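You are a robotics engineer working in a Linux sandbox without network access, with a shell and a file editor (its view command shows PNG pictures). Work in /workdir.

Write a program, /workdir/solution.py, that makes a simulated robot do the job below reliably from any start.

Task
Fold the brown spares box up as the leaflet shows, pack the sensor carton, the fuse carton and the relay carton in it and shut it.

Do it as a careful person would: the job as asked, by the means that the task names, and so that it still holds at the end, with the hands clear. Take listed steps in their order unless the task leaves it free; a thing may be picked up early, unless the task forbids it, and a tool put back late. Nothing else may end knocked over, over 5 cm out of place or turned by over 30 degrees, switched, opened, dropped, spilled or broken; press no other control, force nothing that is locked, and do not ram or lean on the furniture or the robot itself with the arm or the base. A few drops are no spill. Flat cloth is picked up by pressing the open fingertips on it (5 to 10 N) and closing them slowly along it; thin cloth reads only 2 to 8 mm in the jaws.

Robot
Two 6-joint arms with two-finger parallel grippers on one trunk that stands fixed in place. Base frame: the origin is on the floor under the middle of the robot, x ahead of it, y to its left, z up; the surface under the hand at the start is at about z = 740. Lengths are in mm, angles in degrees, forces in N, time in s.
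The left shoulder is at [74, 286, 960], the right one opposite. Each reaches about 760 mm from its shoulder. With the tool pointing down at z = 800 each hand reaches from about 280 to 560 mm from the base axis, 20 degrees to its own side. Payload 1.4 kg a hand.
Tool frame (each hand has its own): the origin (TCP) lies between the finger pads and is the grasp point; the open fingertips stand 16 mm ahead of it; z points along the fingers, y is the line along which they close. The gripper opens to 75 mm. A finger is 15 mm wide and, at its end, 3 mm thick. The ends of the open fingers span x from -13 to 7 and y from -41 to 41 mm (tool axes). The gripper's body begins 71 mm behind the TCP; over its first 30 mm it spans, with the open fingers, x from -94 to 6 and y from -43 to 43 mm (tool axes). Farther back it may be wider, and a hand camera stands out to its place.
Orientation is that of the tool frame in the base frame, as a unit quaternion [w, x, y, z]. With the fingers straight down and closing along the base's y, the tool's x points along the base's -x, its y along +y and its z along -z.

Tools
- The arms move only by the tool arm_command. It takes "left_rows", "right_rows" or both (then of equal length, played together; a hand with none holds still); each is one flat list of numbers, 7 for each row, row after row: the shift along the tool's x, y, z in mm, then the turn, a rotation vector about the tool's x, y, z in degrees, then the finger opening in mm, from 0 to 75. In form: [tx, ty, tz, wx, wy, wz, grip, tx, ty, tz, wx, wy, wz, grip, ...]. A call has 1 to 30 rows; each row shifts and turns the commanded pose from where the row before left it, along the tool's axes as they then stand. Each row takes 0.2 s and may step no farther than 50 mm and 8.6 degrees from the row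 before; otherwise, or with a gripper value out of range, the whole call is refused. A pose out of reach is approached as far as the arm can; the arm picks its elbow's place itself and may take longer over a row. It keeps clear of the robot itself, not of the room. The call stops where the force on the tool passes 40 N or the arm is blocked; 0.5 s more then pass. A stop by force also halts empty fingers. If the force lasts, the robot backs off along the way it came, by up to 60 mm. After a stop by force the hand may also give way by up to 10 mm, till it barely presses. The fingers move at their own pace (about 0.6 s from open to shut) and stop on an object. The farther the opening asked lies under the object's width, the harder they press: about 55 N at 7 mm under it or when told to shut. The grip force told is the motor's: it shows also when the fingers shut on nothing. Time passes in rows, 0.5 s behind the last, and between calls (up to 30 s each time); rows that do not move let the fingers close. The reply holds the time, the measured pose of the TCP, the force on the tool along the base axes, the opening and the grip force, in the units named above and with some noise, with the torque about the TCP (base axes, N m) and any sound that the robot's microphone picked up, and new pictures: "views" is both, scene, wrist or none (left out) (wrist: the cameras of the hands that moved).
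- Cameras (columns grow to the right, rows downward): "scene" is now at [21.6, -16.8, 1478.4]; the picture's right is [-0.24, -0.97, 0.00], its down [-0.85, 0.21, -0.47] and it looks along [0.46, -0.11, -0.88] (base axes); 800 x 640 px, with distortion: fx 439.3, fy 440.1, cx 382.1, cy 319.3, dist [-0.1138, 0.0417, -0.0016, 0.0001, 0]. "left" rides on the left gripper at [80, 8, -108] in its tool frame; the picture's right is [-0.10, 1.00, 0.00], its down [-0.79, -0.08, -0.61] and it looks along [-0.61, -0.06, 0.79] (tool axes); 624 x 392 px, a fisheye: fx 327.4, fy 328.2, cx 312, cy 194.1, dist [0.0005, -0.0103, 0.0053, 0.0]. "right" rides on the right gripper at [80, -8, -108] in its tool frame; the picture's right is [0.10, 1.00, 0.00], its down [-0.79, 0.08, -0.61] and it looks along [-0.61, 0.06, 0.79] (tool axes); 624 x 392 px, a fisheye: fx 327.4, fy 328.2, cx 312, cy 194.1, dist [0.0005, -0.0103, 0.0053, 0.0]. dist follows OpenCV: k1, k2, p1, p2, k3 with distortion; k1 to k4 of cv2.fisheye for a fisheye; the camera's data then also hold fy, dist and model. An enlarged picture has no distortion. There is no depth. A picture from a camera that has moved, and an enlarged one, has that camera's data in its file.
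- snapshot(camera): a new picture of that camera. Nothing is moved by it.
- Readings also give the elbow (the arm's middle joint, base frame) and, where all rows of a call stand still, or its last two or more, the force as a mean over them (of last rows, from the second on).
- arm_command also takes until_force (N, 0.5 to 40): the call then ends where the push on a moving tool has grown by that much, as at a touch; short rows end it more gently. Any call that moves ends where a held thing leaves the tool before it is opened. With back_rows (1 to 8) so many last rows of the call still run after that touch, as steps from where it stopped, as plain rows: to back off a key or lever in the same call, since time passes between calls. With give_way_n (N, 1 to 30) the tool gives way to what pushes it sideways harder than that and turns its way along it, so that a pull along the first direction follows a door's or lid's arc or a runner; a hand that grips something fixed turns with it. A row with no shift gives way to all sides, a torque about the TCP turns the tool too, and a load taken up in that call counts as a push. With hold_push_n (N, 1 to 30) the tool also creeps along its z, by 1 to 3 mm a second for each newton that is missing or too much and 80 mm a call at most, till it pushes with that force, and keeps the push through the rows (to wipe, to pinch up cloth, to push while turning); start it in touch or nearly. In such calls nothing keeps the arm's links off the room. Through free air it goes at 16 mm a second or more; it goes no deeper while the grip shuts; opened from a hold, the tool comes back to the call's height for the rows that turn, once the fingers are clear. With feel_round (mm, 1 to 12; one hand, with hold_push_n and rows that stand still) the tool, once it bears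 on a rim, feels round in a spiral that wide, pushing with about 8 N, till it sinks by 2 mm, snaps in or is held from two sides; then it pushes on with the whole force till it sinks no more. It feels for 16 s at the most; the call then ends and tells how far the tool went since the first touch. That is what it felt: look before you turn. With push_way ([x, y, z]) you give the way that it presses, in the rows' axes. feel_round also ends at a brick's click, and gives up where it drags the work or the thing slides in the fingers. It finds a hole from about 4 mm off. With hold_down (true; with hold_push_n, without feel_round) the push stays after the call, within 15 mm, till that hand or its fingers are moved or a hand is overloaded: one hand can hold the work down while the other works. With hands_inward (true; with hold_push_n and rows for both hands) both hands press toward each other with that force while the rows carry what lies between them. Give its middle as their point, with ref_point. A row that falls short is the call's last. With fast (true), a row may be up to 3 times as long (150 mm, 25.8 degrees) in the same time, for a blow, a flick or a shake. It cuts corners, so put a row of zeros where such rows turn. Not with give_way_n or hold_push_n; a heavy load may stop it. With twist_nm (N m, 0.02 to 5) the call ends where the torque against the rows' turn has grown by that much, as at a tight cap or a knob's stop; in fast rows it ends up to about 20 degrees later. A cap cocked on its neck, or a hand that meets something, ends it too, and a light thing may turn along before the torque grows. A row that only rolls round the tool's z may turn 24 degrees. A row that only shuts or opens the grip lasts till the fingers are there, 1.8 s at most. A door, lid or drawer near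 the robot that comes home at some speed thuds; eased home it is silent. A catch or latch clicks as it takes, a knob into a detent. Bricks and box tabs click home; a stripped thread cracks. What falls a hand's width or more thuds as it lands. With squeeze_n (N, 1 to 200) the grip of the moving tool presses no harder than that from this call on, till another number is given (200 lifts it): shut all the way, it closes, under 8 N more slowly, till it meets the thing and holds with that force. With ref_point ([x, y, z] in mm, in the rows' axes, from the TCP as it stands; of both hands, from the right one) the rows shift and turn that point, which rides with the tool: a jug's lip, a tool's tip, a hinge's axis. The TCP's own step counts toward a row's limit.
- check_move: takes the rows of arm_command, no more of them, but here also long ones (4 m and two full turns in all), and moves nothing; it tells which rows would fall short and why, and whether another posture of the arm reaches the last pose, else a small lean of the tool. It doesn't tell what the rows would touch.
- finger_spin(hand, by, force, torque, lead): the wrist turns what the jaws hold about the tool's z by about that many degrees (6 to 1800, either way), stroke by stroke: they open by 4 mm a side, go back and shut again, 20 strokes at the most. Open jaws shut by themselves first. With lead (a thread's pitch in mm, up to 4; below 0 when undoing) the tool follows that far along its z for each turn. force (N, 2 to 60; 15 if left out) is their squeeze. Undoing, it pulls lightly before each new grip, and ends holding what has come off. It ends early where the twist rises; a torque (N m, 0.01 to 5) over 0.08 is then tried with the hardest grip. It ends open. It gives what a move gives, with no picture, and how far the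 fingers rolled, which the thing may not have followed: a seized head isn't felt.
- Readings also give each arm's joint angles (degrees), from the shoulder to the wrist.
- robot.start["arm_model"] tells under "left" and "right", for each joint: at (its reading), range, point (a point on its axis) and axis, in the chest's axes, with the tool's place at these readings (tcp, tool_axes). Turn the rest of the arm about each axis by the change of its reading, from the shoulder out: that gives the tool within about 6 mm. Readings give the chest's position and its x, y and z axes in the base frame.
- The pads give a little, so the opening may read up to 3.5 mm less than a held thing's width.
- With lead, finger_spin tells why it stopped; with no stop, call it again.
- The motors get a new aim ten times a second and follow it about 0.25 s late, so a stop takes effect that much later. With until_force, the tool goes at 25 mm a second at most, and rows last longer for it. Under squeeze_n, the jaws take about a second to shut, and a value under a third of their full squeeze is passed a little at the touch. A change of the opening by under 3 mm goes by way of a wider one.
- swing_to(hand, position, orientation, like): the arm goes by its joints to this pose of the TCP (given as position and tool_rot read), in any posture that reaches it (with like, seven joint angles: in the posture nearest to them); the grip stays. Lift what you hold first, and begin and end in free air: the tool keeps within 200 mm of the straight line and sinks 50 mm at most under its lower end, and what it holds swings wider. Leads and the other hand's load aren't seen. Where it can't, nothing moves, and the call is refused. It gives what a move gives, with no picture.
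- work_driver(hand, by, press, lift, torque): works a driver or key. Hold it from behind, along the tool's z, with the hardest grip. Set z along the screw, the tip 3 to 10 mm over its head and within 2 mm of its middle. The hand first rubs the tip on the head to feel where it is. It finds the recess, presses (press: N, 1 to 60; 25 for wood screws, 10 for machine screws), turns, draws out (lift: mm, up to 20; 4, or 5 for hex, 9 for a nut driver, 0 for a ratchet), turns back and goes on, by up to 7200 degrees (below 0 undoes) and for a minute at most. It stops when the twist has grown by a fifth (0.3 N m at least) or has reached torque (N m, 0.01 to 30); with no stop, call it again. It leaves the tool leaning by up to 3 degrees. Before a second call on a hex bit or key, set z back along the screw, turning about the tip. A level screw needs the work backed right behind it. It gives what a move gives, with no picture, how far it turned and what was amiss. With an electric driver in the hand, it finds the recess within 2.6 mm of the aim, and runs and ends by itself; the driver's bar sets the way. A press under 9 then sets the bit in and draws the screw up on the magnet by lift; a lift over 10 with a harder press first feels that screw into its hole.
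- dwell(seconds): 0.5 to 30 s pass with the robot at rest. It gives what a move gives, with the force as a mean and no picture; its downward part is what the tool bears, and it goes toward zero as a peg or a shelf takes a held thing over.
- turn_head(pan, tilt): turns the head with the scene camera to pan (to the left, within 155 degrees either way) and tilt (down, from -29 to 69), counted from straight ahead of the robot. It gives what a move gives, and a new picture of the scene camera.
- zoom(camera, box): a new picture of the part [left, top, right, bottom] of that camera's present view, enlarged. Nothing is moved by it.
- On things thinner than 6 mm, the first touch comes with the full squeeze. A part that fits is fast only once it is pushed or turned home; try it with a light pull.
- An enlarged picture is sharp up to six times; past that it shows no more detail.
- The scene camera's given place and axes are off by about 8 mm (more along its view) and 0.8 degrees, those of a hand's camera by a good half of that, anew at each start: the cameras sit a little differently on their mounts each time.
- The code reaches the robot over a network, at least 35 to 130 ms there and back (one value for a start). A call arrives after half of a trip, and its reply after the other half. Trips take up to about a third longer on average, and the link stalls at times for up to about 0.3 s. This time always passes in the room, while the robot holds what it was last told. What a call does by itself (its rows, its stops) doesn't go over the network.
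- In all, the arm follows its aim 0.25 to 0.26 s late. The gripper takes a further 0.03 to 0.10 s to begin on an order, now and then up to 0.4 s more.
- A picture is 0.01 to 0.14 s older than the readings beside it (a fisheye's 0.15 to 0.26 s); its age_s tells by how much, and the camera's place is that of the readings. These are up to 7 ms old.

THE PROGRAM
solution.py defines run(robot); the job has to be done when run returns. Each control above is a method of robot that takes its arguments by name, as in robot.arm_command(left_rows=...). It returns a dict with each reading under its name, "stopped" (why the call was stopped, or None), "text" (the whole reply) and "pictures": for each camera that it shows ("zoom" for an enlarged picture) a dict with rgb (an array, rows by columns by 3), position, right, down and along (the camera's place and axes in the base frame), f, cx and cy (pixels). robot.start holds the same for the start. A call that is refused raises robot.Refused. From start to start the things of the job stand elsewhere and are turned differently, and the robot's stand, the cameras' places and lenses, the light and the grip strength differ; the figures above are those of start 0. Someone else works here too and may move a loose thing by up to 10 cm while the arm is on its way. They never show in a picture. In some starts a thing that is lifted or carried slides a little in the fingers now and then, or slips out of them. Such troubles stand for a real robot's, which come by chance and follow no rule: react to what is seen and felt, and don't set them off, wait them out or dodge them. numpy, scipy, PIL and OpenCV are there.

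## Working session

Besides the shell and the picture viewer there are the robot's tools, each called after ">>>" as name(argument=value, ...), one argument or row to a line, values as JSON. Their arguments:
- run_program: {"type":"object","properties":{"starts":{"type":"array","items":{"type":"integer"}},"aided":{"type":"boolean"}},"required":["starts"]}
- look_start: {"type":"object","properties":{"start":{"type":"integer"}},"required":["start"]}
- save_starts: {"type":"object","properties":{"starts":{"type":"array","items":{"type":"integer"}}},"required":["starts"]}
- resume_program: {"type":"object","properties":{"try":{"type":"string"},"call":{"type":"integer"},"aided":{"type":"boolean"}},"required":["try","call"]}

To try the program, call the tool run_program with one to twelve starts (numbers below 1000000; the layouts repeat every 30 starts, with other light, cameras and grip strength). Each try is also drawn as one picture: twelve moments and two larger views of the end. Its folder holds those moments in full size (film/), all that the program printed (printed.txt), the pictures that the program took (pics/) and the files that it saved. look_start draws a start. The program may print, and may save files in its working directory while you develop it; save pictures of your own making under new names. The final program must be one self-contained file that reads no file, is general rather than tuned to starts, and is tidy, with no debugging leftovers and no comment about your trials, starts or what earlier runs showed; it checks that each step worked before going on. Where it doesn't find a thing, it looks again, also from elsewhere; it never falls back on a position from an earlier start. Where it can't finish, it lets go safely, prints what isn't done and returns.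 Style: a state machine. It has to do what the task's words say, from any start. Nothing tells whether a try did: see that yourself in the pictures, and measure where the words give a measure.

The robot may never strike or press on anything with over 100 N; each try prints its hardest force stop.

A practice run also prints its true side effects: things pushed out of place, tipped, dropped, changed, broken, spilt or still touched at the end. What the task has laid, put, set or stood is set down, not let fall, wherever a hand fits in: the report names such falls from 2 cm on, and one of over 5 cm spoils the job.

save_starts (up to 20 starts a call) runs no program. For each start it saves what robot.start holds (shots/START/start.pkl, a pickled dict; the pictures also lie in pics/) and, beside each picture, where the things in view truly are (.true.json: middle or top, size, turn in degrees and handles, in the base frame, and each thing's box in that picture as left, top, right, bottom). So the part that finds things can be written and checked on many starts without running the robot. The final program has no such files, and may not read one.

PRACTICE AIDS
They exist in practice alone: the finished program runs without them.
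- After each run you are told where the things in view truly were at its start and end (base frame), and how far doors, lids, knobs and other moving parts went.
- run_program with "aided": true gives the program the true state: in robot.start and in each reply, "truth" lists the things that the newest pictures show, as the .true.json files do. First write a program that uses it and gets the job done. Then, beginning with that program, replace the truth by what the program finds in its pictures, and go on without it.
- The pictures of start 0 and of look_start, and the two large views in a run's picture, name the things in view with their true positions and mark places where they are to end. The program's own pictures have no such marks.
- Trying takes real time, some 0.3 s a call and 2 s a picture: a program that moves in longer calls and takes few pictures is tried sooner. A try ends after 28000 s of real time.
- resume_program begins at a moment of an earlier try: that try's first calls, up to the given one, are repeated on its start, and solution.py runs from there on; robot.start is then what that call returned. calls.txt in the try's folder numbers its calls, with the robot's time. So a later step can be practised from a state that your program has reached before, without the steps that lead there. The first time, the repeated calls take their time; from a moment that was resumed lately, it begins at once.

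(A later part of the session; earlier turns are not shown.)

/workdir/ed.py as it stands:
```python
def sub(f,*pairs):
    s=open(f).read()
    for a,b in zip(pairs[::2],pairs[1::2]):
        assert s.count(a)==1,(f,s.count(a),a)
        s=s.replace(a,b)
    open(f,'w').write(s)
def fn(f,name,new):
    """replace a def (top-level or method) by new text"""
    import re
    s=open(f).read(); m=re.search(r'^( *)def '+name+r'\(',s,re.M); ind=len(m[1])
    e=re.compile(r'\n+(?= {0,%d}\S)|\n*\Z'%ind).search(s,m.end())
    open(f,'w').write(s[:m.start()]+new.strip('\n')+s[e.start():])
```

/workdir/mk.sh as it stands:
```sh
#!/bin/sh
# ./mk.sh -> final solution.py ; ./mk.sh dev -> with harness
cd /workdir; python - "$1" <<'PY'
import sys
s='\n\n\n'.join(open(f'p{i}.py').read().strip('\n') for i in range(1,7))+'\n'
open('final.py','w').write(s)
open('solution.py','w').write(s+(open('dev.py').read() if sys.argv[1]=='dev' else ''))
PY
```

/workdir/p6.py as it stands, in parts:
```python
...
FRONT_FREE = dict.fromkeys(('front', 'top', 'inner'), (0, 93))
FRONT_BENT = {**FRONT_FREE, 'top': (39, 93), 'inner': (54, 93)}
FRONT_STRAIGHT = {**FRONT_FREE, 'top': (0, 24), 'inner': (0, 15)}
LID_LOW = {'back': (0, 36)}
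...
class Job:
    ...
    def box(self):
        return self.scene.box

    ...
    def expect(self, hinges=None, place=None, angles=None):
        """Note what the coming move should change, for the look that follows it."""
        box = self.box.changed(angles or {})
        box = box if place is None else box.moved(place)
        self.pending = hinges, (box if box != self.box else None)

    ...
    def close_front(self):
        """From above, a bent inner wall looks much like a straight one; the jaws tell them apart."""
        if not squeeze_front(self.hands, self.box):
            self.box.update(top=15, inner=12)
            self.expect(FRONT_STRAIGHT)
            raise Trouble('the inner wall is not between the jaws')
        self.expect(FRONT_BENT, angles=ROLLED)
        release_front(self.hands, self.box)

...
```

```bash
cd /workdir && sed -n '215,262p' p5.py && sed -n '312,318p' p5.py && sed -n '/def measure/,/def calibrate/p' p4.py && sed -n '/def fit_box/,/def search_box/p' p3.py
```

```text
OVER_EARS = ((-41, 36, 48, -2, 12), (-46, 28, 48, -4, 13), (-50, 21, 40, -5, 14))


def rolling(*keys):
    """A path of the inner fingertip through keys of y, z, opening, onward push and downward push."""
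    return [touching((ROLL_X, y, z), ROLLER, grip, -grip / 2 * Y, (0, onward, -down))
            for y, z, grip, onward, down in through(keys, 3.5)]


def raise_front(hands, box):
    """Stand the front wall up and bring the inner fingertip over it, by a way that suits
    how far the inner wall is bent already. Returns the keys that lead on downward."""
    play = hands.player(box.frame)
    front, bend = box['front'], box['top'] + box['inner']

    def begin(first, *rest):
        play([first._replace(tip=(*first.tip[:2], 90)), first], press(ROLL_HOLD, ROLL_HOLDER, 22, 70))
        play(rest)

    def on_inner_wall(angle, bent, push, gap=0):
        inner = panel_frames({'front': angle, 'top': 0.7 * bent, 'inner': 0.3 * bent})['inner']
        cos, sin = cos_sin(angle + bent)
        return *apply(inner, (0, -140, -2 - gap))[1:], 48, push * sin, -push * cos

    def astride(angle, grip, gap=0):
        cos, sin = cos_sin(angle)
        return touching((ROLL_X, -HALF_DEPTH - 40 * cos - gap, 40 * sin - 8), turn(X, 26) @ ROLLER,
                        grip, grip / 2 * Y, (angle - front) / 8 * Y)

    if bend > 66:
        begin(astride(front, 75, 14), *[astride(angle, 75) for angle in span(front, 90, 4)],
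              *[astride(90, grip) for grip in (*span(75, 40, 6), 40)])
        return (-34, 35, 40, 4, 2), (-36, 32, 38, 3, 5), (-40, 25, 34, 1, 9), (-48, 18, 28, -2, 12)
    if bend > 40:
        start, level = on_inner_wall(front, bend, 0, 16), on_inner_wall(86, 115, 11)
        begin(*rolling(start, start, on_inner_wall(front, bend, 2), on_inner_wall(max(front, 50), bend + 4, 3),
                       on_inner_wall(78, bend + 10, 6), level))
        return level, *OVER_EARS
    low, level = np.clip(84 * cos_sin(front)[1] - 19, 3, 18), (-39, 44, 48, 0, 12)
    start = (-166, low, 0, 0, 0)
    begin(*rolling(start, start, (-140, low + 2, 0, 0, 0), (-128, 28, 0, 2, 0), (-112, 43, 0, 3, 0),
                   (-95, 56, 0, 3, 0), (-73, 65, 0, 3, 0)))
    sag = np.clip(67 - hands.height(RIGHT), 0, 7)
    play(rolling((-73, 67 + sag, 0, 3, 0), (-63, 68 + sag, 12, 8, 1), (-54, 66 + sag, 24, 9, 4),
                 (-45, 60 + sag, 36, 7, 8), (-40, 52 + sag, 48, 3, 11), level))
    return level, *OVER_EARS


def straddle_front(hands, box):
    """Hold the box down and bring the jaws astride the rolled wall, to squeeze it anew."""
    play = hands.player(box.frame)
    play([Way(WALL_FOOT + 70 * Z, ROLLER, 40)], press(ROLL_HOLD, ROLL_HOLDER, 22, 70))
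    play([Way(WALL_FOOT + z * Z, ROLLER, 40) for z in (25, 0, 0)], [Way(ROLL_HOLD, ROLL_HOLDER, 0, -15 * Z)])


    def measure(self, guesses, hinges):
        self.view = self.close_view(guesses[0])
        box = max((self.view.fit_box(guess, hinges) for guess in guesses),
                  key=lambda fitted: self.view.card_score(fitted.solids()))
        if self.view.agreement(box) < 0.86:
            return False
        self.box = box
        return True

    def is_tilted(self, side):
        """Whether the blank is raised on this side, over the other side's crease."""
        view = self.close_view(self.box)
        scores = {angle: view.card_score(self.box.changed({('side', -side): angle}).solids(
            about(-side * HALF_WIDTH * X, -side * Y, angle))) for angle in range(0, 50, 5)}
        return max(scores, key=scores.get) >= 30

    def viewpoints(self, first):
        yield first or self.wide_view()
        for lookout in LOOKOUTS:
            self.stand_back(lookout)
            self.hands.both(SETTLE, ROBOT_FRAME, views='wrist')
            yield self.wide_view()
            yield from map(self.hand_view, SIDES)

    def find_cartons(self, names, first=None):
        missing = set(names)
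        for view in self.viewpoints(first):
            for name in sorted(missing):
                carton = view.find_carton(name, self.table)
                if carton is not None:
                    self.cartons[name] = carton
                    missing.remove(name)
            if not missing:
                return
        raise Trouble(f'the {" and the ".join(sorted(missing))} carton cannot be found')

    def room(self, solids=()):
        """For each cell of the plan, the distance to the obstacles and these solids."""
        return distances(self.obstacles | paint(PLAN.shape[:2], map(cells, solids)))

    def clear_spot(self, wish, nearest, margin, zones):
        """A place for the box, `wish` ahead of the robot if it can be and `margin` behind
        the table's edge, where the zones (their reach to the left and ahead) are free."""
        wish, nearest = np.maximum((wish, nearest), self.front + margin)

        def cost(spot):
            ahead, left, _ = (PLAN[self.obstacles] - spot).T
            depth = max(np.min([wide - left, far - ahead, left + 150], 0).max(initial=0)
                        for wide, far in zones)
            return 3 * depth + np.hypot(spot[0] - wish, spot[1])

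        return min((np.array([x, y, 0]) for x in np.linspace(nearest, wish, 6)
                    for y in range(-80, 1, 10)), key=cost)

    def is_in_slot(self, name):
        """Whether the last look shows the carton lying flat in its place in the box."""
        inside = paint(PLAN.shape[:2], [cells(self.box.solids()[0])])
        carton = self.view.find_carton(name, inside, CARD)
        if carton is None or grasp_height(carton):
            return False
        corners = apply(np.linalg.inv(self.box.frame), carton_solid(carton))[:, :2]
        within = (np.abs(corners) < [HALF_WIDTH + 2, HALF_DEPTH - 3]).all()
        return within and abs(corners[:, 0].mean() - SLOTS[name]) < 22

    def gap_to_box(self, name):
        """How far the middle of a carton lies outside the box's walls, once these stand."""
        x, y, _ = np.abs(apply(np.linalg.inv(self.box.frame), (*self.cartons[name][:2], TABLE)))
        return max(x - HALF_WIDTH, y - HALF_DEPTH) if self.box['front'] > 80 else np.inf


# -------------------------------------------------------- moving the cartons

LANE, HOVER, LIFTED, OVER_WALL, TOPPLE = 305.0, 40.0, 40.0, WALL_TOP + 24, 50.0


def in_the_way(scene, solid):
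    """Whether a carton lies in the lane that the box and the hands need, or
    too near the robot to be packed from there."""
    right = min(scene.folding_spot[1] + 25, scene.wing_spot[1] + 25, 0) - LANE
    return (solid[:, 1].max() > right and solid[:, 1].min() < LANE - 20) or solid[:, 0].mean() < 295


def parking_place(scene, name):
    """A free place on the table for a carton, beside the lane."""
    others = [carton_solid(scene.cartons[other]) for other in CARTONS if other != name]
    room, edge, fixtures = scene.room(others + scene.box.solids()), distances(~scene.table), scene.room()
    side = np.sign(scene.cartons[name][1])
    offset = next(y for y in range(300, 500, 5)
                  if not in_the_way(scene, carton_solid((400, side * (y - 22), 0, *CARTONS[name]))))

    def cost(place):
        solid = carton_solid((*place, *CARTONS[name]))
        lacks = (20 - least(edge, solid), 45 - least(room, solid), 100 - least(fixtures, solid))
        return np.maximum(lacks, 0) @ [30, 20, 5] + abs(place[0] - 360) + 2 * abs(place[1])

    return min(((x, side * (offset + y), 0) for x in range(340, 521, 10) for y in range(0, 91, 15)), key=cost)


def choose_grasp(scene, arm, carton):
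    """The frame of the handiest grasp and the tool's axes in it, if there is one."""
    room, options = scene.room(), []
    for yaw in (carton[2], carton[2] + 180):
        work = on_table((*carton[:2], yaw)) @ frame(origin=grasp_height(carton) * Z)
        for lean in range(-25, 31, 5):
            tip, axes, *_ = carried(Way(5 * Z, pointing(90, lean)), work)
            if all(arm.nearest_joints(tip - margin * X, axes, 4) is not None for margin in (0, 2 * BODY_SLACK)):
                crowding = max(0, 30 - least(room, apply(frame(axes, tip), HAND_CORNERS)))
                outward = abs(wrap(yaw + 20 * np.sign(arm.shoulder[1])))
                askew = arm.joints_for(tip, axes) is None
                options.append((abs(lean - 10) + outward / 4 + crowding + 12 * askew, work, pointing(90, lean)))
    return min(options, key=lambda option: option[0])[1:] if options else None


def reaching(place, side):
    """Tool axes that suit a carton too far off or too near to be grasped."""
    return pointing(0, 30) if place[0] > 300 else pointing(80 * side, 24, 180)


def hover(hands, scene, name, side):
    """Bring the open hand close over a carton, guided by the hand's camera."""
    arm, heights = hands.arms[side], (95, 75, 65)
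    for look in range(6):
        carton = scene.cartons[name]
        beside = frame(origin=(max(carton[0] - 35, 235), carton[1], TABLE))
        work, axes = choose_grasp(scene, arm, carton) or (beside, reaching(carton, side))
        lowest = WALL_TOP + 10 if scene.gap_to_box(name) < 0 else 0
        hands.follow({side: [Way(max(z, lowest) * Z, axes, 75) for z in heights] + SETTLE}, work, views='wrist')
        near = np.linalg.norm(PLAN[..., :2] - carton[:2], axis=-1) < 170
        found = scene.hand_view(side).find_carton(name, near & scene.table, cut_off=60)
        if found is None:
            raise Trouble(f'the {name} carton is not under the hand')
        scene.cartons[name] = found
        across, along, _ = np.abs(apply(np.linalg.inv(on_table(carton)), (*found[:2], TABLE)))
        if look and across < 7 and along < 14 and abs(wrap(found[2] - carton[2], 180)) < 10 and found[5] == carton[5]:
            return
        heights = (58, 48, HOVER)
    raise Trouble(f'the {name} carton does not keep its place')


def drag_carton(hands, scene, name, side):
    """Press a fingertip on a carton that cannot be grasped, and draw it to where it can."""
    x, y, *_, height = scene.cartons[name]
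    start = np.array([max(x, 218), y, TABLE + height])
    way = (np.array([400, -330 * side, 0]) - start) * [1, 1, 0]
    way /= np.linalg.norm(way)
    start, axes = start - 4 * way, reaching(start, side)
    hands.follow({side: [Way(start + 25 * Z, axes), STILL, STILL] + press(start, axes, 6, 20)})
    hands.follow({side: [Way(start + by * way, axes, 0, 2.5 * way - 6 * Z) for by in span(0, 130, 8)]
                  + lift_off(start + 130 * way, axes, 60)})


def move_carton(hands, scene, name, goal, height):
    """Carry a carton to the place `goal`, passing just before it at this height; returns whether it was
    set down there. One out of reach is drawn nearer instead, and a tipped one is laid flat on the table."""
    side = LEFT if scene.cartons[name][1] > 0 else RIGHT
    hover(hands, scene, name, side)
    arm, carton, boxed = hands.arms[side], scene.cartons[name], scene.gap_to_box(name) < 0
    grasp = choose_grasp(scene, arm, carton)
    if grasp is None:
        drag_carton(hands, scene, name, side)
        return False
    (work, axes), width, tipped = grasp, carton[3], grasp_height(carton) > 0
    tight, loose, wide = width - 6, width + 10, width + (18 if boxed else 35)
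    closing = [Way(-Z, axes, grip, -2.5 * Z) for grip in (wide, wide, *span(wide, tight, 9), tight, tight)]
    hands.follow({side: [Way(z * Z, axes, wide) for z in span(HOVER + 15 * boxed, -1, 6)] + closing}, work)
    if hands.squeeze(side) < HOLDING:
        raise Trouble(f'the fingers missed the {name} carton')
    hands.laden = side
    hands.follow({side: [Way(z * Z, axes, tight) for z in (15, height if boxed else LIFTED)]}, work)
    work = on_table(parking_place(scene, name) if tipped else goal)
    upright = frame(origin=grasp_height(carton) * Z)
    resting = about(-side * width / 2 * X, Y, -side * TOPPLE * tipped) @ upright

    def held(pose, shift, grip=tight):
        return carried(Way(0 * Z, axes, grip), frame(origin=shift) @ pose)

    gate = np.clip(apply(np.linalg.inv(work), arm.way.tip), -190, 190) * X
    hands.follow({side: [held(upright, gate + height * Z), held(upright, height * Z), STILL]
                  + [held(resting, z * Z) for z in span(height, -2, 9)] + [STILL]}, work)
    hands.laden, seated = None, hands.height(side) < CARD + 8
    proud = max(0, hands.height(side) - resting[2, 3] - CARD - 2) * Z
    hands.follow({side: [held(resting, proud + z * resting[:3, 2], loose if index else tight)
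                         for index, z in enumerate((-2, -2, -2, -2, 12, 30, 90))]}, work)
    return seated and not tipped


    def fit_box(self, box, hinges=None):
        """Refine the box's place, and measure the hinges within their given ranges."""
        hinges = hinges or {}
        shade = np.log(self.rgb[..., 0] + 20)
        flutes = cv2.GaussianBlur(cv2.morphologyEx(shade, cv2.MORPH_BLACKHAT, disc(7)), (0, 0), 1.2)
        shade = cv2.morphologyEx(shade, cv2.MORPH_OPEN, disc(5))

        def relief(solid):
            """How a panel stands out: by its shading, and by the flutes in its cut edge."""
            corners = self.project(solid)
            hull = cv2.convexHull(np.float32(corners))[:, 0]
            pixels, across = along_line(np.vstack([hull, hull[:1]]))
            contrast = np.abs(sample(shade, pixels + 2 * across) - sample(shade, pixels - 2 * across))
            rim = along_line((corners[2::2] + corners[3::2])[:max(2, len(corners) // 2 - 2)] / 2)[0]
            return 3 * contrast.sum() + 20 * sample(flutes, rim).sum()

        def score(values, raised=()):
            solids = dict(zip(PANELS, Box(values).solids()))
            return self.card_score(list(solids.values())) + sum(relief(solids[name]) for name in raised)

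        moves = PLACE_MOVES + [{name: 2} for name in ('front', 'back', 'lid') if name in hinges]
        if 'back' in hinges and 'lid' in hinges:
            moves.append({'back': 4, 'lid': -5})
        box = Box(climb(score, box, PLACE_MOVES))
        for _ in range(2 if hinges else 0):
            for name, (low, high) in hinges.items():
                raised = [name] if name == 'flap' or isinstance(name, tuple) else []
                box = max((box.changed({name: angle}) for angle in np.arange(low, high + 1, 3.0)),
                          key=lambda trial: score(trial, raised))
                box = Box(climb(lambda values: score(values, raised), box, [{name: 1.5}], 2))
                box[name] = np.clip(box[name], low, high)
            box = Box(climb(score, box, moves))
        return box

    def find_carton(self, name, region, floor=0.0, cut_off=0):
        """The carton as it lies in `region` of the plan: flat or on its side.
        No more than `cut_off` pixels of it may be beyond the picture's border."""
        width, length, height = CARTONS[name]
        tint = self.plan(self.tints[name], floor + height * 0.7) * region
        _, share, _, (column, row) = cv2.minMaxLoc(cv2.GaussianBlur(tint, (0, 0), length / CELL / 3))
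        if share < 0.15:
            return None
        filled = binary_fill_holes(cv2.morphologyEx(np.uint8(self.tints[name]), cv2.MORPH_CLOSE, disc(7)))
        ground = cv2.morphologyEx(np.abs(self.evidence), cv2.MORPH_OPEN, disc(5))
        evidence = np.float32(np.where(filled, 1, -0.5 * ground))

        def cover(carton):
            """How well the carton's colour fills its silhouette, and how large that is."""
            mask = self.silhouette([carton_solid(carton) + floor * Z])
            return cv2.mean(evidence, mask)[0], cv2.countNonZero(mask)

        def fit(*size):
            def score(place):
                return cover((*place.values(), *size))[0]

            x, y, _ = PLAN[row, column]
            starts = sorted(({'x': x, 'y': y, 'yaw': yaw} for yaw in range(0, 180, 15)), key=score)
            places = [climb(score, start, [{'x': 4}, {'y': 4}, {'yaw': 6}]) for start in starts[-3:]]
            return np.array([*max(places, key=score).values(), *size])

        flat, tipped = fit(width, length, height), fit(height, length, width)
        carton = tipped if np.prod(cover(tipped)) > 1.2 * np.prod(cover(flat)) else flat
        pixels = self.project(carton_solid(carton) + floor * Z)
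        whole = (pixels > -cut_off).all() and (pixels - cut_off < evidence.shape[::-1]).all()
        return carton if whole and cover(carton)[0] > 0.4 else None

    def table_top(self):
        """Masks of the plan: where the table is seen, and all that it covers."""
        blue = np.abs(self.browness) < 0.2
        blue &= self.rgb[..., 2] > 0.45 * np.median(self.rgb[..., 2][blue])
        seen = cv2.morphologyEx(np.uint8(self.plan(blue) > 0.5), cv2.MORPH_CLOSE, disc(3))
        broad = cv2.morphologyEx(seen, cv2.MORPH_OPEN, disc(15))
        _, labels, stats, _ = cv2.connectedComponentsWithStats(broad)
        areas = stats[:, cv2.CC_STAT_AREA]
        parts = np.argwhere((labels > 0) & (areas[labels] > 0.1 * areas[1:].max(initial=0)))
        if not len(parts):
            raise Trouble('the table is not in view')
        return seen > 0, paint(seen.shape, [parts[:, ::-1]]) > 0

    def blank_edges(self, camera, reach):
        """Points of the flat blank's outline, where the picture shows them, and the
        direction across the edge; `camera` is given in the box frame."""
        facing = ((camera[:3, 3] - EDGE_POINTS) * EDGE_NORMALS).sum(1) > 0
        points = EDGE_POINTS + np.outer(~facing, CARD * Z)
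        pixels = self.project(points, camera)

        def offset(other):
            return self.project(other, camera) - pixels

        across = offset(points + np.cross(Z, EDGE_NORMALS))[:, ::-1] * [-1, 1]
        across *= (np.sign((offset(points + EDGE_NORMALS) * across).sum(1))
                   / np.linalg.norm(across, axis=1))[:, None]
        thickness = np.abs((offset(EDGE_POINTS + CARD * Z) * across).sum(1))
        steps = np.arange(-reach - 1, reach + 1.1, 0.5)

        def profile(layer, shift, smooth):
            line = pixels[:, None] + (steps + np.reshape(shift, (-1, 1)))[..., None] * across[:, None]
            return uniform_filter1d(sample(layer, line), smooth, axis=1)

        rise = np.gradient(profile(self.rgb[..., 2], 0, 3), axis=1)
        valid = ((profile(self.evidence, -2.5 - thickness, 5) > 0.5)
                 & (profile(self.evidence, 2.5, 5) < -0.4) & (np.abs(steps) <= reach) & (rise > 1))
        kept = np.nonzero(valid.any(1))[0]
        peak = (rise * valid)[kept].argmax(1)
        before, top, after = (rise[kept, peak + shift] for shift in (-1, 0, 1))
        found = steps[peak] + 0.5 * np.clip((before - after) / (2 * (before - 2 * top + after) - 1e-6), -1, 1)
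        return points[kept], pixels[kept] + found[:, None] * across[kept], across[kept]

    def align(self, camera_for, spread, reaches):
        """The six values for which camera_for(values) sees the flat blank as the
        picture does, with their covariance; None if its outline is not matched."""
        values = np.zeros(6)
        for reach in reaches:
            points, pixels, across = self.blank_edges(camera_for(values), reach)
            if len(points) < 40:
                return None

            def misfit(values):
                gaps = ((self.project(points, camera_for(values)) - pixels) * across).sum(1)
                gaps = gaps / max(1, reach / 4)
                return np.r_[2 * np.sign(gaps) * np.sqrt(np.log1p(gaps ** 2)), values / spread]

            fit = least_squares(misfit, values, x_scale=spread, max_nfev=20)
            values = fit.x
        if np.median(np.abs(fit.fun[:-6])) > 0.9 or np.abs(values / spread).max() > 4.5:
            return None
        return values, np.linalg.inv(fit.jac.T @ fit.jac)


def fingertip_in(light):
    """The apex of the finger in a small grey picture; shadows and things behind it are less dark."""
    fine = cv2.resize(light, None, fx=4, fy=4, interpolation=cv2.INTER_CUBIC)
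    black, ground = np.percentile(fine, [10, 50])
    level = (fine - black) / max(1, ground - black)
    _, labels, stats, _ = cv2.connectedComponentsWithStats(
        cv2.morphologyEx(np.uint8(level < 0.25), cv2.MORPH_OPEN, disc(13)))
    finger = np.uint8(labels == 1 + stats[1:, cv2.CC_STAT_AREA].argmax())
    rows, columns = np.nonzero(cv2.dilate(finger, disc(11)) & (level < 0.47))
    return (np.array([columns[rows < rows.min() + 10].mean(), rows.min()]) + 0.5) / 4 - 0.5


def calibrate_mount(arm, pictures):
    """Correct the hand camera's place by where it sees the open fingertips."""
    view = View(pictures[0], arm.given_mount)
    light = cv2.GaussianBlur(np.float32(np.max([p['rgb'] for p in pictures], axis=(0, 3))), (0, 0), 0.6)
    tips = [fingertip_in(light[row:row + 80, column:column + 70]) + (column, row)
            for column, row in np.int32(view.project(OPEN_FINGERTIPS)) - [35, 30]]

    def misfit(values):
        gaps = view.project(OPEN_FINGERTIPS, arm.given_mount @ twist(values)) - tips
        return np.r_[2 * gaps.ravel(), values / MOUNT_SPREAD]

    fit = least_squares(misfit, np.zeros(6))
    if fit.cost < 12:
        arm.mount = arm.given_mount @ twist(fit.x)


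def calibrate_arm(arm, blank, replies):
    """Work out the errors of the arm's readings from its camera's views of the flat blank."""
    weight = np.diag(ARM_SPREAD ** -2.0)
    total, matched = weight @ ARM_SAG, 0
    to_box = np.linalg.inv(blank.frame)
    for reply in replies:
        read = arm.reading(reply)

        def camera_for(values):
            return to_box @ frame(turn(values[3:]) @ read[:3, :3], read[:3, 3] + values[:3]) @ arm.mount

        view = View(reply['pictures'][arm.name], read @ arm.mount)
        result = view.align(camera_for, HAND_SPREAD, (60, 40, 25, 12, 5, 3))
        if result:
            error, covariance = result
            lever = arm.forward(arm.inverse(read))[1]
            effect = np.block([[np.radians(lever[:3]), np.eye(3)], [lever[3:], np.zeros((3, 3))]])
            trust = effect.T @ np.linalg.inv(2 * covariance + np.diag([1.2] * 3 + [0.1] * 3))
            weight, total, matched = weight + trust @ effect, total + trust @ error, matched + 1
    arm.joint_error, arm.base_error = np.split(np.linalg.solve(weight, total), [6])
    return matched
```

```bash
cd /workdir && cat > /tmp/e.py <<'EOF'
from ed import *
sub('p6.py', "FRONT_STRAIGHT = {**FRONT_FREE, 'top': (0, 24), 'inner': (0, 15)}", "FRONT_OPEN = {**FRONT_FREE, 'top': (0, 45), 'inner': (0, 39)}")
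sub('p6.py', "self.expect(FRONT_STRAIGHT)", "self.expect(FRONT_OPEN)")
sub('p6.py', "self.box.update(top=15, inner=12)", "self.box.update(top=24, inner=18)")
sub('p5.py', "    if bend > 66:\n", "    if bend > 66 and front > 35:\n")
EOF
PYTHONPATH=. python /tmp/e.py && ./mk.sh dev && diff bak126/p5.py p5.py; diff bak126/p6.py p6.py; diff bak126/p2.py p2.py
```

```text
213a214
> WALL_FOOT = np.array([ROLL_X, -68, 11])
243c244
<     if bend > 66:
---
>     if bend > 66 and front > 35:
276,278c277
<     """Squeeze the inner wall to the front wall, and let go once the other hand presses on their top."""
<     play = hands.player(box.frame)
<     wall = np.array([ROLL_X, -68, 11])
---
>     """Squeeze the inner wall to the front wall; tells whether the jaws have both by their foot."""
280,281c279,280
<         play(rolling((-56, 11, 23, -7, 3), (-63, 11, 10, -5, 0))
<              + [Way(wall, ROLLER, 0, -3 * Y)] * 5 + [Way(wall, ROLLER)])
---
>         hands.follow({RIGHT: rolling((-56, 11, 23, -7, 3), (-63, 11, 10, -5, 0))
>                       + [Way(WALL_FOOT, ROLLER, 0, -3 * Y)] * 5 + [Way(WALL_FOOT, ROLLER)]}, box.frame)
283a283,288
>     return hands.opening(RIGHT) > 7 and hands.height(RIGHT) < 16
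> 
> 
> def release_front(hands, box):
>     """Let the squeezed walls go once the other hand presses on their top, so that the tabs snap in."""
>     play = hands.player(box.frame)
285c290
<     dragged = apply(np.linalg.inv(box.frame), hands.tip(RIGHT))[1] - wall[1]
---
>     dragged = apply(np.linalg.inv(box.frame), hands.tip(RIGHT))[1] - WALL_FOOT[1]
292c297
<     wall = wall + dragged * Y
---
>     wall = WALL_FOOT + dragged * Y
297,305c302,316
< def seat_tabs(hands, box, attempt):
<     """Press on top of the front wall so that its tabs snap into the floor; if
<     that has failed, first squeeze the inner wall into line."""
<     x = (0, 0, 40, -40)[attempt % 4]
<     if attempt:
<         wall, axes = np.array([x, -68, 10]), pointing(180, 12)
<         hands.follow({RIGHT: pinch(wall, axes) + [STILL] * 4 + unpinch(wall, axes, 6)}, box.frame)
<     point, axes = np.array([x, -66 + 2 * (attempt % 3), WALL_TOP]), pointing(90, 10, 180)
<     hands.follow({RIGHT: press(point, axes, 25, 50) + [STILL] * 6 + lift_off(point, axes, 50)}, box.frame)
---
> def seat_tabs(hands, box, x):
>     """Press on top of the front wall until its tabs snap into the floor."""
>     axes = pointing(90, 10, 180)
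>     for y in (-66, -63):
>         point = np.array([x, y, WALL_TOP])
>         hands.follow({RIGHT: press(point, axes, 25, 40) + [STILL] * 6 + lift_off(point, axes, 40)}, box.frame)
>         if hands.clicks >= 2:
>             return
> 
> 
> def straddle_front(hands, box):
>     """Hold the box down and bring the jaws astride the rolled wall, to squeeze it anew."""
>     play = hands.player(box.frame)
>     play([Way(WALL_FOOT + 70 * Z, ROLLER, 40)], press(ROLL_HOLD, ROLL_HOLDER, 22, 70))
>     play([Way(WALL_FOOT + z * Z, ROLLER, 40) for z in (25, 0, 0)], [Way(ROLL_HOLD, ROLL_HOLDER, 0, -15 * Z)])
25a26,27
> FRONT_BENT = {**FRONT_FREE, 'top': (39, 93), 'inner': (54, 93)}
> FRONT_OPEN = {**FRONT_FREE, 'top': (0, 45), 'inner': (0, 39)}
178c180,189
<         return squeeze_front(self.hands, self.box)
---
>         return self.close_front()
> 
>     def close_front(self):
>         """From above, a bent inner wall looks much like a straight one; the jaws tell them apart."""
>         if not squeeze_front(self.hands, self.box):
>             self.box.update(top=24, inner=18)
>             self.expect(FRONT_OPEN)
>             raise Trouble('the inner wall is not between the jaws')
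>         self.expect(FRONT_BENT, angles=ROLLED)
>         release_front(self.hands, self.box)
186,187c197,202
<         self.expect(FRONT_FREE, angles=ROLLED)
<         return seat_tabs(self.hands, self.box, self.attempt('seat', 6))
---
>         self.expect(FRONT_BENT, angles=ROLLED)
>         attempt = self.attempt('seat', 8)
>         if attempt % 2:
>             straddle_front(self.hands, self.box)
>             return self.close_front()
>         return seat_tabs(self.hands, self.box, (0, 40, -40)[attempt % 3])
215,217c215,217
<     def follow(self, paths, work=np.eye(4), retries=2, **options):
<         """Play each hand's way points, given in the frame `work`, side by side. Where a
<         jolt stops a hand that is pressing or bending card, the rest is tried again."""
---
>     def follow(self, paths, work=np.eye(4), jolts=1, easings=8, **options):
>         """Play each hand's way points, given in the frame `work`, side by side. Where a jolt stops
>         a pressing hand, or card that eases in the jaws is taken for a loss, the rest is tried again."""
234c234
<             if where and retries:
---
>             if where:
237,238c237,240
<                 if ('the force' in stop and pressing and retries > 1) or ('held thing left' in stop and not self.laden):
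<                     return self.follow(rest, retries=retries - 1, **options)
---
>                 if 'the force' in stop and pressing and jolts:
>                     return self.follow(rest, jolts=jolts - 1, easings=easings, **options)
>                 if 'held thing left' in stop and not self.laden and easings:
>                     return self.follow(rest, jolts=jolts, easings=easings - 1, **options)
```

>>> resume_program(
  try="127_start215",
  call=130,
  aided=true,
)

```text
start 215: the program ran to its end; ended at 587 s after 64 calls; force stops 0; side effects: none; picture: runs/138_start215/film.png
truly, at the start (base frame, mm): brown spares box middle [416.0, -90.0, 741.0], turned -98.0 degrees; sensor carton middle [332.0, 180.0, 752.0], turned -178.0 degrees; brown spares box inside top [417.0, -90.0, 743.0], turned -98.0 degrees; fuse carton middle [456.0, -465.0, 750.0], turned -34.0 degrees; relay carton middle [484.0, -305.0, 753.0], turned 138.0 degrees; brown spares box left front ear middle [341.0, 42.0, 741.0], turned to 0.0 degrees (shut 90.0, open 0.0); brown spares box right front ear middle [309.0, -197.0, 741.0], turned to 0.0 degrees (shut 90.0, open 0.0); brown spares box right side middle [399.0, -209.0, 741.0], turned to 0.0 degrees (shut 90.0, open 0.0); brown spares box inner wall middle [282.0, -72.0, 741.0], turned to 0.0 degrees (shut 90.0, open 0.0); brown spares box wall top middle [304.0, -75.0, 741.0], turned to -0.0 degrees (shut 90.0, open 0.0); brown spares box front wall middle [326.0, -78.0, 741.0], turned to -0.0 degrees (shut 90.0, open 0.0); brown spares box left side middle [432.0, 30.0, 741.0], turned to 0.0 degrees (shut 90.0, open 0.0); brown spares box right back ear middle [489.0, -221.0, 741.0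], turned to 0.0 degrees (shut 90.0, open 0.0); brown spares box right lid wing middle [578.0, -224.0, 741.0], turned to 0.0 degrees (shut 90.0, open 0.0); brown spares box left back ear middle [521.0, 17.0, 741.0], turned to 0.0 degrees (shut 90.0, open 0.0); brown spares box back wall middle [506.0, -102.0, 741.0], turned to -0.0 degrees (shut 90.0, open 0.0)
truly, at the end (base frame, mm): brown spares box middle [432.0, 9.0, 741.0], turned -84.0 degrees; sensor carton middle [351.0, 331.0, 752.0], turned -91.0 degrees; brown spares box inside top [434.0, 9.0, 743.0], turned -84.0 degrees; fuse carton middle [456.0, -465.0, 750.0], turned -34.0 degrees; relay carton middle [352.0, -349.0, 753.0], turned 91.0 degrees; brown spares box right front ear middle [367.0, -81.0, 764.0], turned to 75.0 degrees (shut 90.0, open 0.0); brown spares box left side middle [421.0, 110.0, 761.0], turned to 89.9 degrees (shut 90.0, open 0.0); brown spares box right side middle [443.0, -95.0, 760.0], turned to 79.5 degrees (shut 90.0, open 0.0); brown spares box left front ear middle [354.0, 80.0, 760.0], turned to 86.4 degrees (shut 90.0, open 0.0); brown spares box left back ear middle [492.0, 96.0, 760.0], turned to 88.0 degrees (shut 90.0, open 0.0); brown spares box right back ear middle [510.0, -67.0, 764.0], turned to 85.5 degrees (shut 90.0, open 0.0); brown spares box inner wall middle [328.0, -2.0, 781.0], turned to 36.2 degrees (shut 90.0, open 0.0); brown spares box wall top middle [325.0, -2.0, 760.0], turned to 44.1 degrees (shut 90.0, open 0.0); brown spares box front wall middle [343.0, 0.0, 749.0], turned to 24.1 degrees (shut 90.0, open 0.0); brown spares box left lid wing middle [598.0, 138.0, 742.0], turned to 1.1 degrees (shut 90.0, open 0.0); brown spares box back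 wall middle [522.0, 19.0, 742.0], turned to 0.1 degrees (shut 90.0, open 0.0)
truly, parts that move: brown spares box left front ear turns from 90 (shut) to 0 (open) degrees: 0 at the start, 0 to 87.1 on the way, 86.4 at the end; brown spares box right front ear turns from 90 (shut) to 0 (open) degrees: 0 at the start, 0 to 89.5 on the way, 75 at the end; brown spares box right side turns from 90 (shut) to 0 (open) degrees: 0 at the start, 0 to 92.4 on the way, 79.5 at the end; brown spares box inner wall turns from 90 (shut) to 0 (open) degrees: 0 at the start, 0 to 105.6 on the way, 36.2 at the end; brown spares box wall top turns from 90 (shut) to 0 (open) degrees: -0 at the start, -0 to 82.8 on the way, 44.1 at the end; brown spares box front wall turns from 90 (shut) to 0 (open) degrees: -0 at the start, -0.1 to 89.5 on the way, 24.1 at the end; brown spares box left side turns from 90 (shut) to 0 (open) degrees: 0 at the start, 0 to 92.4 on the way, 89.9 at the end; brown spares box right back ear turns from 90 (shut) to 0 (open) degrees: 0 at the start, 0 to 85.8 on the way, 85.5 at the end
Trouble while raising the front wall and rolling it over the ears: the inner wall is not between the jaws
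Trouble while raising the front wall and rolling it over the ears: the inner wall is not between the jaws
Trouble while raising the front wall and rolling it over the ears: the inner wall is not between the jaws
Trouble while raising the front wall and rolling it over the ears: the inner wall is not between the jaws
Trouble while raising the front wall and rolling it over the ears: the inner wall is not between the jaws
Not done: raising the front wall and rolling it over the ears; locking the tabs; creasing the back wall; folding the lid's wings; folding the lid's flap; raising the back wall and the lid; packing the cartons; shutting the lid
ROLL_FRONT t587 {'clear': 2, 'crease by edge': 2, 'roll': 6, '(trouble, <State.ROLL_FRONT: raising the front wall and rolling it over the ears>)': 5}
```

```bash
cd /workdir && ls runs/138_start215 runs/138_start215/pics | head -40; cat runs/138_start215/log.txt 2>/dev/null | cut -c1-260 | head -120
```

```text
runs/138_start215:
calls.txt
film
film.png
log.txt
look_127.pkl
look_138.pkl
look_147.pkl
look_152.pkl
look_161.pkl
look_173.pkl
pics
printed.txt
solution.py

runs/138_start215/pics:
167_zoom.json
167_zoom.png
171_zoom.json
171_zoom.png
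176_zoom.json
176_zoom.png
187_zoom.json
187_zoom.png
199_zoom.json
199_zoom.png
209_zoom.json
209_zoom.png
214_zoom.json
214_zoom.png
224_zoom.json
224_zoom.png
237_zoom.json
237_zoom.png
  .110 swin t409  RS=92 LS=92 RFE=90 RBE=86 LBE=88 WT=73 IW=106 FW=89 s[351, 331, 752, -1, 0] f[456, -465, 750, 56, 0] r[352, -349, 753, 1, 0] box[397 -10  -1] tilt0
  .111 swin t410  
  .112 arm_ t410  
  .113 zoom t410  
  .114 arm_ t417  
  .115 arm_ t422  WT=44 IW=61 FW=52 box[397 -11  -1] tilt0
  .116 arm_ t425  box[397 -10  -2] tilt0
  .117 arm_ t428  
  .118 zoom t428  
sprung 52.75 69.0 54.0
== ROLL_FRONT roll 0 t428 ck118
  .119 arm_ t435 r[ 36 -155 16] e[ 1 11 -2] F[-1 0 3] g0/45 l[-37 10 -1] e[-2 -2 -4] F[-4 0 24] g0/44 box[397 -10  -1] tilt0
  .120 arm_ t442 r[ 32 -62 69] e[-3 11 4] F[ 3 -5 1] g0/45 l[-37 10 -1] e[-2 -2 -4] F[-4 -1 23] g0/44 
  .121 arm_ t446 r[ 42 -66 28] e[ 7 -3 -15] F[-1 0 4] g48/0 l[-36 10 -1] e[-1 -2 -4] F[-4 -1 23] g0/45 RFE=87 WT=59 IW=84 FW=16
  .122 arm_ t450 r[ 54 -94 5] e[ 19 -27 -9] F[ 4 -5 17] g28/20 l[-36 10 0] e[-1 -2 -3] F[-4 0 16] g0/44 RS=86 RFE=71 WT=69 IW=47 FW=20 box[396 -10  -2] tilt0
  .123 arm_ t452 r[ 53 -95 7] e[ 18 -28 -4] F[ 0 1 15] g25/21 l[-36 10 0] e[-1 -2 -3] F[-4 -1 16] g0/45 RS=84 RFE=68 IW=39 FW=22
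  .124 arm_ t455 r[ 53 -92 21] e[ 18 -24 10] F[ 4 -6 16] g9/46 l[-36 10 0] e[-1 -2 -3] F[-4 0 17] g0/44 RS=74 RFE=72 WT=50 IW=8 FW=46 box[397 -10  -2] tilt0
!! TROUBLE <run_path>.Trouble: the inner wall is not between the jaws
  .125 arm_ t457 r[ 42 -67 109] e[-5 2 -1] F[ 1 -2 -2] g20/0 l[-49 14 112] e[4 5 2] F[ 1 -1 -2] g20/0 WT=41 IW=30 FW=30 box[415  -5  -2] tilt15
== ROLL_FRONT ('trouble', <State.ROLL_FRONT: 'raising the front wall and rolling it over the ears'>) 0 t457 ck118
  .126 arm_ t461 r[206 -15 114] e[ 0 -2 -1] F[-1 -6 -1] g20/0 l[-193 -27 113] e[-2 -1 -2] F[ 2 5 -1] g20/0 FW=28 box[409 -10  -1] tilt0
  .127 zoom t461  LFE=87
 look True 0.90 [413. -14.  -1.] [ 4. -4.  0.] FW=29/28 WT=38/41 IW=14/30
== ROLL_FRONT roll 1 t461 ck125
  .128 arm_ t468 r[ 35 -153 44] e[ 0 2 -2] F[-1 1 3] g48/0 l[-37 10 0] e[-2 -2 -3] F[-3 2 22] g0/44 
  .129 arm_ t474 r[ 48 -96 12] e[ 13 -28 -23] F[ 2 -3 2] g48/0 l[-37 10 0] e[-2 -2 -3] F[-4 -2 21] g0/44 WT=44 IW=43
  .130 arm_ t478 r[ 52 -97 3] e[ 17 -30 -11] F[ 2 -5 17] g27/13 l[-36 11 1] e[-1 -1 -2] F[-5 -2 17] g0/44 RFE=67 WT=83 IW=39 FW=4 box[408 -10  -1] tilt0
  .131 arm_ t479 r[ 51 -104 5] e[ 16 -37 -6] F[0 0 3] g24/0 l[-36 11 3] e[-1 -1 0] F[-2 0 3] g0/45 !stopped in row 4 (right hand): the held thing left the tool; the commanded pose is now the measured one RS=77 RFE=58 WT=53 FW=-0 box[409 -10  -1] tilt0
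  .132 arm_ t480 r[ 51 -103 4] e[ 16 -35 -6] F[ 3 -5 4] g23/0 l[-36 11 2] e[-1 -1 -1] F[-2 0 10] g0/44 
  .133 arm_ t483 r[ 52 -106 7] e[ 17 -38 -4] F[ 1 -7 1] g3/58 l[-37 12 2] e[-2 0 -1] F[-2 -1 10] g0/44 RFE=66 WT=70 IW=28 box[410 -10   0] tilt0
!! TROUBLE <run_path>.Trouble: the inner wall is not between the jaws
  .134 arm_ t485 r[ 44 -69 111] e[-4 0 1] F[ 0 -1 -2] g20/0 l[-53 15 109] e[ 0 7 -1] F[ 0 -1 -2] g20/0 RFE=74 WT=39 IW=35 FW=27 BW=2 L=2 box[425  -6   1] tilt14
  .135 swin t486  FW=24 L=-0 box[420  -7   1] tilt0
  .136 swin t487  
== ROLL_FRONT ('trouble', <State.ROLL_FRONT: 'raising the front wall and rolling it over the ears'>) 1 t487 ck125
  .137 arm_ t491 r[201 -22 109] e[ 1 -1 -1] F[-1 -6 0] g20/0 l[-194 -28 108] e[ 0 -2 -2] F[ 1 5 -1] g20/0 
  .138 zoom t491  
 look True 0.91 [424. -11.   1.] [ 4. -4.  0.] FW=28/24 WT=23/39 IW=19/35
== ROLL_FRONT roll 2 t491 ck136
  .139 arm_ t497 r[ 36 -158 40] e[ 1 1 -1] F[0 0 2] g48/0 l[-35 11 0] e[ 0 -1 -3] F[-3 0 22] g0/44 
  .140 arm_ t504 r[ 47 -95 18] e[ 12 -27 -17] F[ 2 -3 2] g48/0 l[-35 10 0] e[ 0 -2 -3] F[-3 0 22] g0/44 WT=43 IW=40
  .141 arm_ t505 r[ 48 -99 12] e[ 14 -31 -23] F[ 1 -3 2] g48/0 l[-35 10 0] e[ 0 -2 -3] F[-4 1 22] g0/44 
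  .142 arm_ t508 r[ 51 -98 3] e[ 16 -31 -12] F[ 2 -4 15] g27/9 l[-35 11 1] e[ 0 -1 -2] F[-3 1 16] g0/44 RFE=66 WT=73 IW=43 FW=0 BW=0 box[420  -8   1] tilt0
  .143 arm_ t509 r[ 50 -100 3] e[ 15 -33 -7] F[ 0 -1 10] g24/9 l[-35 11 1] e[ 0 -1 -2] F[-2 0 17] g0/44 RFE=63
  .144 arm_ t512 r[ 51 -106 5] e[ 16 -38 -6] F[ 0 -4 3] g3/58 l[-35 12 1] e[ 0 0 -2] F[-3 1 16] g0/45 RFE=66 WT=76 IW=22 box[421  -8   1] tilt0
!! TROUBLE <run_path>.Trouble: the inner wall is not between the jaws
  .145 arm_ t515 r[ 44 -75 108] e[-3 -5 -2] F[ 1 -2 -3] g20/1 l[-50 12 113] e[4 3 3] F[ 0 -1 -2] g20/0 RFE=75 WT=39 IW=33 FW=31 BW=4 L=3 box[428  -7   2] tilt15
== ROLL_FRONT ('trouble', <State.ROLL_FRONT: 'raising the front wall and rolling it over the ears'>) 2 t515 ck136
  .146 arm_ t518 r[195 -38 109] e[ 2 -1 -1] F[-1 -6 -2] g20/0 l[-202 -31 109] e[ 0 0 -1] F[ 1 6 -1] g20/0 FW=24 BW=0 box[426 -19   5] tilt0
  .147 zoom t518  
 look True 0.92 [431. -23.   5.] [ 5. -4. -0.] FW=28/24 WT=23/39 IW=17/33
== ROLL_FRONT ('carry', <State.ROLL_FRONT: 'raising the front wall and rolling it over the ears'>) 0 t518 ck145
  .148 arm_ t521 r[ 268 -120 200] e[0 3 0] F[-1 0 -3] g0/45 L=-0
  .149 arm_ t524 l[-98 -16 18] e[ 3 -1 0] F[0 0 3] g2/58 LS=90 box[427 -23   5] tilt0
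  .150 arm_ t527 l[-125 -28 88] e[3 3 0] F[ 0 -1 -1] g30/0 box[405   2   1] tilt0
  .151 arm_ t529 r[168 -64 111] e[-1 -3 1] F[ 0 -5 0] g0/44 l[-226 -27 110] e[-2 1 0] F[ 0 -5 0] g30/0 
  .152 zoom t529  
 look True 0.91 [410.  -2.   0.] [ 5. -4. -0.] BW=0/0
== ROLL_FRONT roll 3 t529 ck150
  .153 arm_ t536 r[ 36 -159 39] e[1 1 0] F[0 2 2] g48/0 l[-37 11 0] e[-2 -1 -3] F[-3 0 23] g0/44 
  .154 arm_ t542 r[ 48 -94 18] e[ 13 -26 -17] F[ 1 -4 1] g48/0 l[-37 11 0] e[-2 -1 -3] F[-3 1 22] g0/44 WT=42 IW=39
  .155 arm_ t543 r[ 50 -97 12] e[ 15 -29 -23] F[ 2 -3 1] g48/0 l[-37 11 0] e[-2 -1 -3] F[-5 1 23] g0/44 
  .156 arm_ t546 r[ 54 -101 3] e[ 19 -34 -12] F[ 5 -5 16] g24/7 l[-36 11 0] e[-1 -1 -3] F[-5 -1 17] g0/45 RFE=60 WT=59 IW=44 FW=-0 box[405   1   1] tilt0
  .157 arm_ t548 r[ 52 -103 4] e[ 17 -35 -7] F[ 0 0 10] g24/5 l[-36 11 0] e[-1 -1 -3] F[-5 0 17] g0/44 WT=51 IW=47
  .158 arm_ t550 r[ 53 -107 6] e[ 18 -39 -5] F[ 2 -5 6] g3/58 l[-36 12 0] e[-1 0 -3] F[-4 0 17] g0/44 RFE=66 WT=73 IW=25 box[406   1   1] tilt0
!! TROUBLE <run_path>.Trouble: the inner wall is not between the jaws
  .159 arm_ t553 r[ 40 -66 112] e[-8 3 2] F[-1 -1 -1] g20/0 l[-49 13 113] e[4 4 3] F[ 0 -1 -2] g20/0 RFE=75 WT=44 IW=40 FW=22 box[420   6   2] tilt0
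== ROLL_FRONT ('trouble', <State.ROLL_FRONT: 'raising the front wall and rolling it over the ears'>) 3 t553 ck150
  .160 arm_ t557 r[197 -23 110] e[ 1 -2 0] F[-1 -7 0] g20/0 l[-200 -20 107] e[-1 -2 -3] F[ 0 6 -2] g20/0 
  .161 zoom t557  
 look True 0.91 [424.   3.   2.] [ 4. -3.  0.] FW=28/22 WT=25/44 IW=16/40
== ROLL_FRONT roll 4 t557 ck159
  .162 arm_ t563 r[ 36 -160 38] e[ 1 0 -1] F[0 1 3] g48/0 l[-36 10 0] e[-1 -2 -3] F[-2 1 22] g0/44 
  .163 arm_ t570 r[ 46 -96 16] e[ 12 -27 -19] F[ 1 -4 1] g48/0 l[-35 10 0] e[ 0 -2 -3] F[-2 1 21] g0/44 
  .164 arm_ t571 r[ 48 -99 10] e[ 13 -30 -25] F[ 3 -3 1] g48/0 l[-35 9 0] e[ 0 -3 -3] F[-2 1 21] g0/44 
  .165 arm_ t574 r[ 50 -98 3] e[ 15 -31 -12] F[ 3 -6 15] g27/7 l[-35 10 0] e[ 0 -2 -3] F[-3 0 16] g0/44 RFE=66 WT=70 IW=44 FW=0
  .166 arm_ t575 r[ 49 -102 5] e[ 14 -34 -6] F[ 0 -1 3] g26/0 l[-34 11 3] e[ 1 -1 0] F[-1 0 4] g0/44 !stopped in row 4 (right hand): the held thing left the tool; the commanded pose is now the measured one RFE=62 WT=60 IW=42
  .167 arm_ t576 r[ 49 -101 5] e[ 14 -34 -6] F[ 1 -3 4] g23/1 l[-35 10 1] e[ 0 -2 -2] F[-3 -2 14] g0/44 WT=50 IW=44
  .168 arm_ t579 r[ 50 -106 7] e[ 15 -38 -4] F[ 0 -6 4] g3/58 l[-35 10 1] e[ 0 -2 -2] F[-3 -2 15] g0/45 RFE=66 WT=68 IW=30
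!! TROUBLE <run_path>.Trouble: the inner wall is not between the jaws
  .169 arm_ t582 r[ 43 -69 108] e[-4 1 -2] F[-1 -2 -3] g20/0 l[-49 9 109] e[ 4 0 -1] F[ 0 -1 -2] g20/0 RS=80 RFE=75 WT=44 IW=36 FW=24 box[432   9   6] tilt0
  .170 swin t582  
  .171 swin t583  
== ROLL_FRONT ('trouble', <State.ROLL_FRONT: 'raising the front wall and rolling it over the ears'>) 4 t583 ck159
  .172 arm_ t587 r[190 -41 110] e[1 1 0] F[-1 -5 -1] g20/0 l[-207 -27 108] e[ 0 -1 -2] F[ 1 6 -1] g20/0 
  .173 zoom t587  
 look True 0.92 [437.   6.   6.] [ 5. -3. -0.] FW=28/24 WT=26/44 IW=14/36
== ROLL_FRONT roll 5 t587 ck171
```

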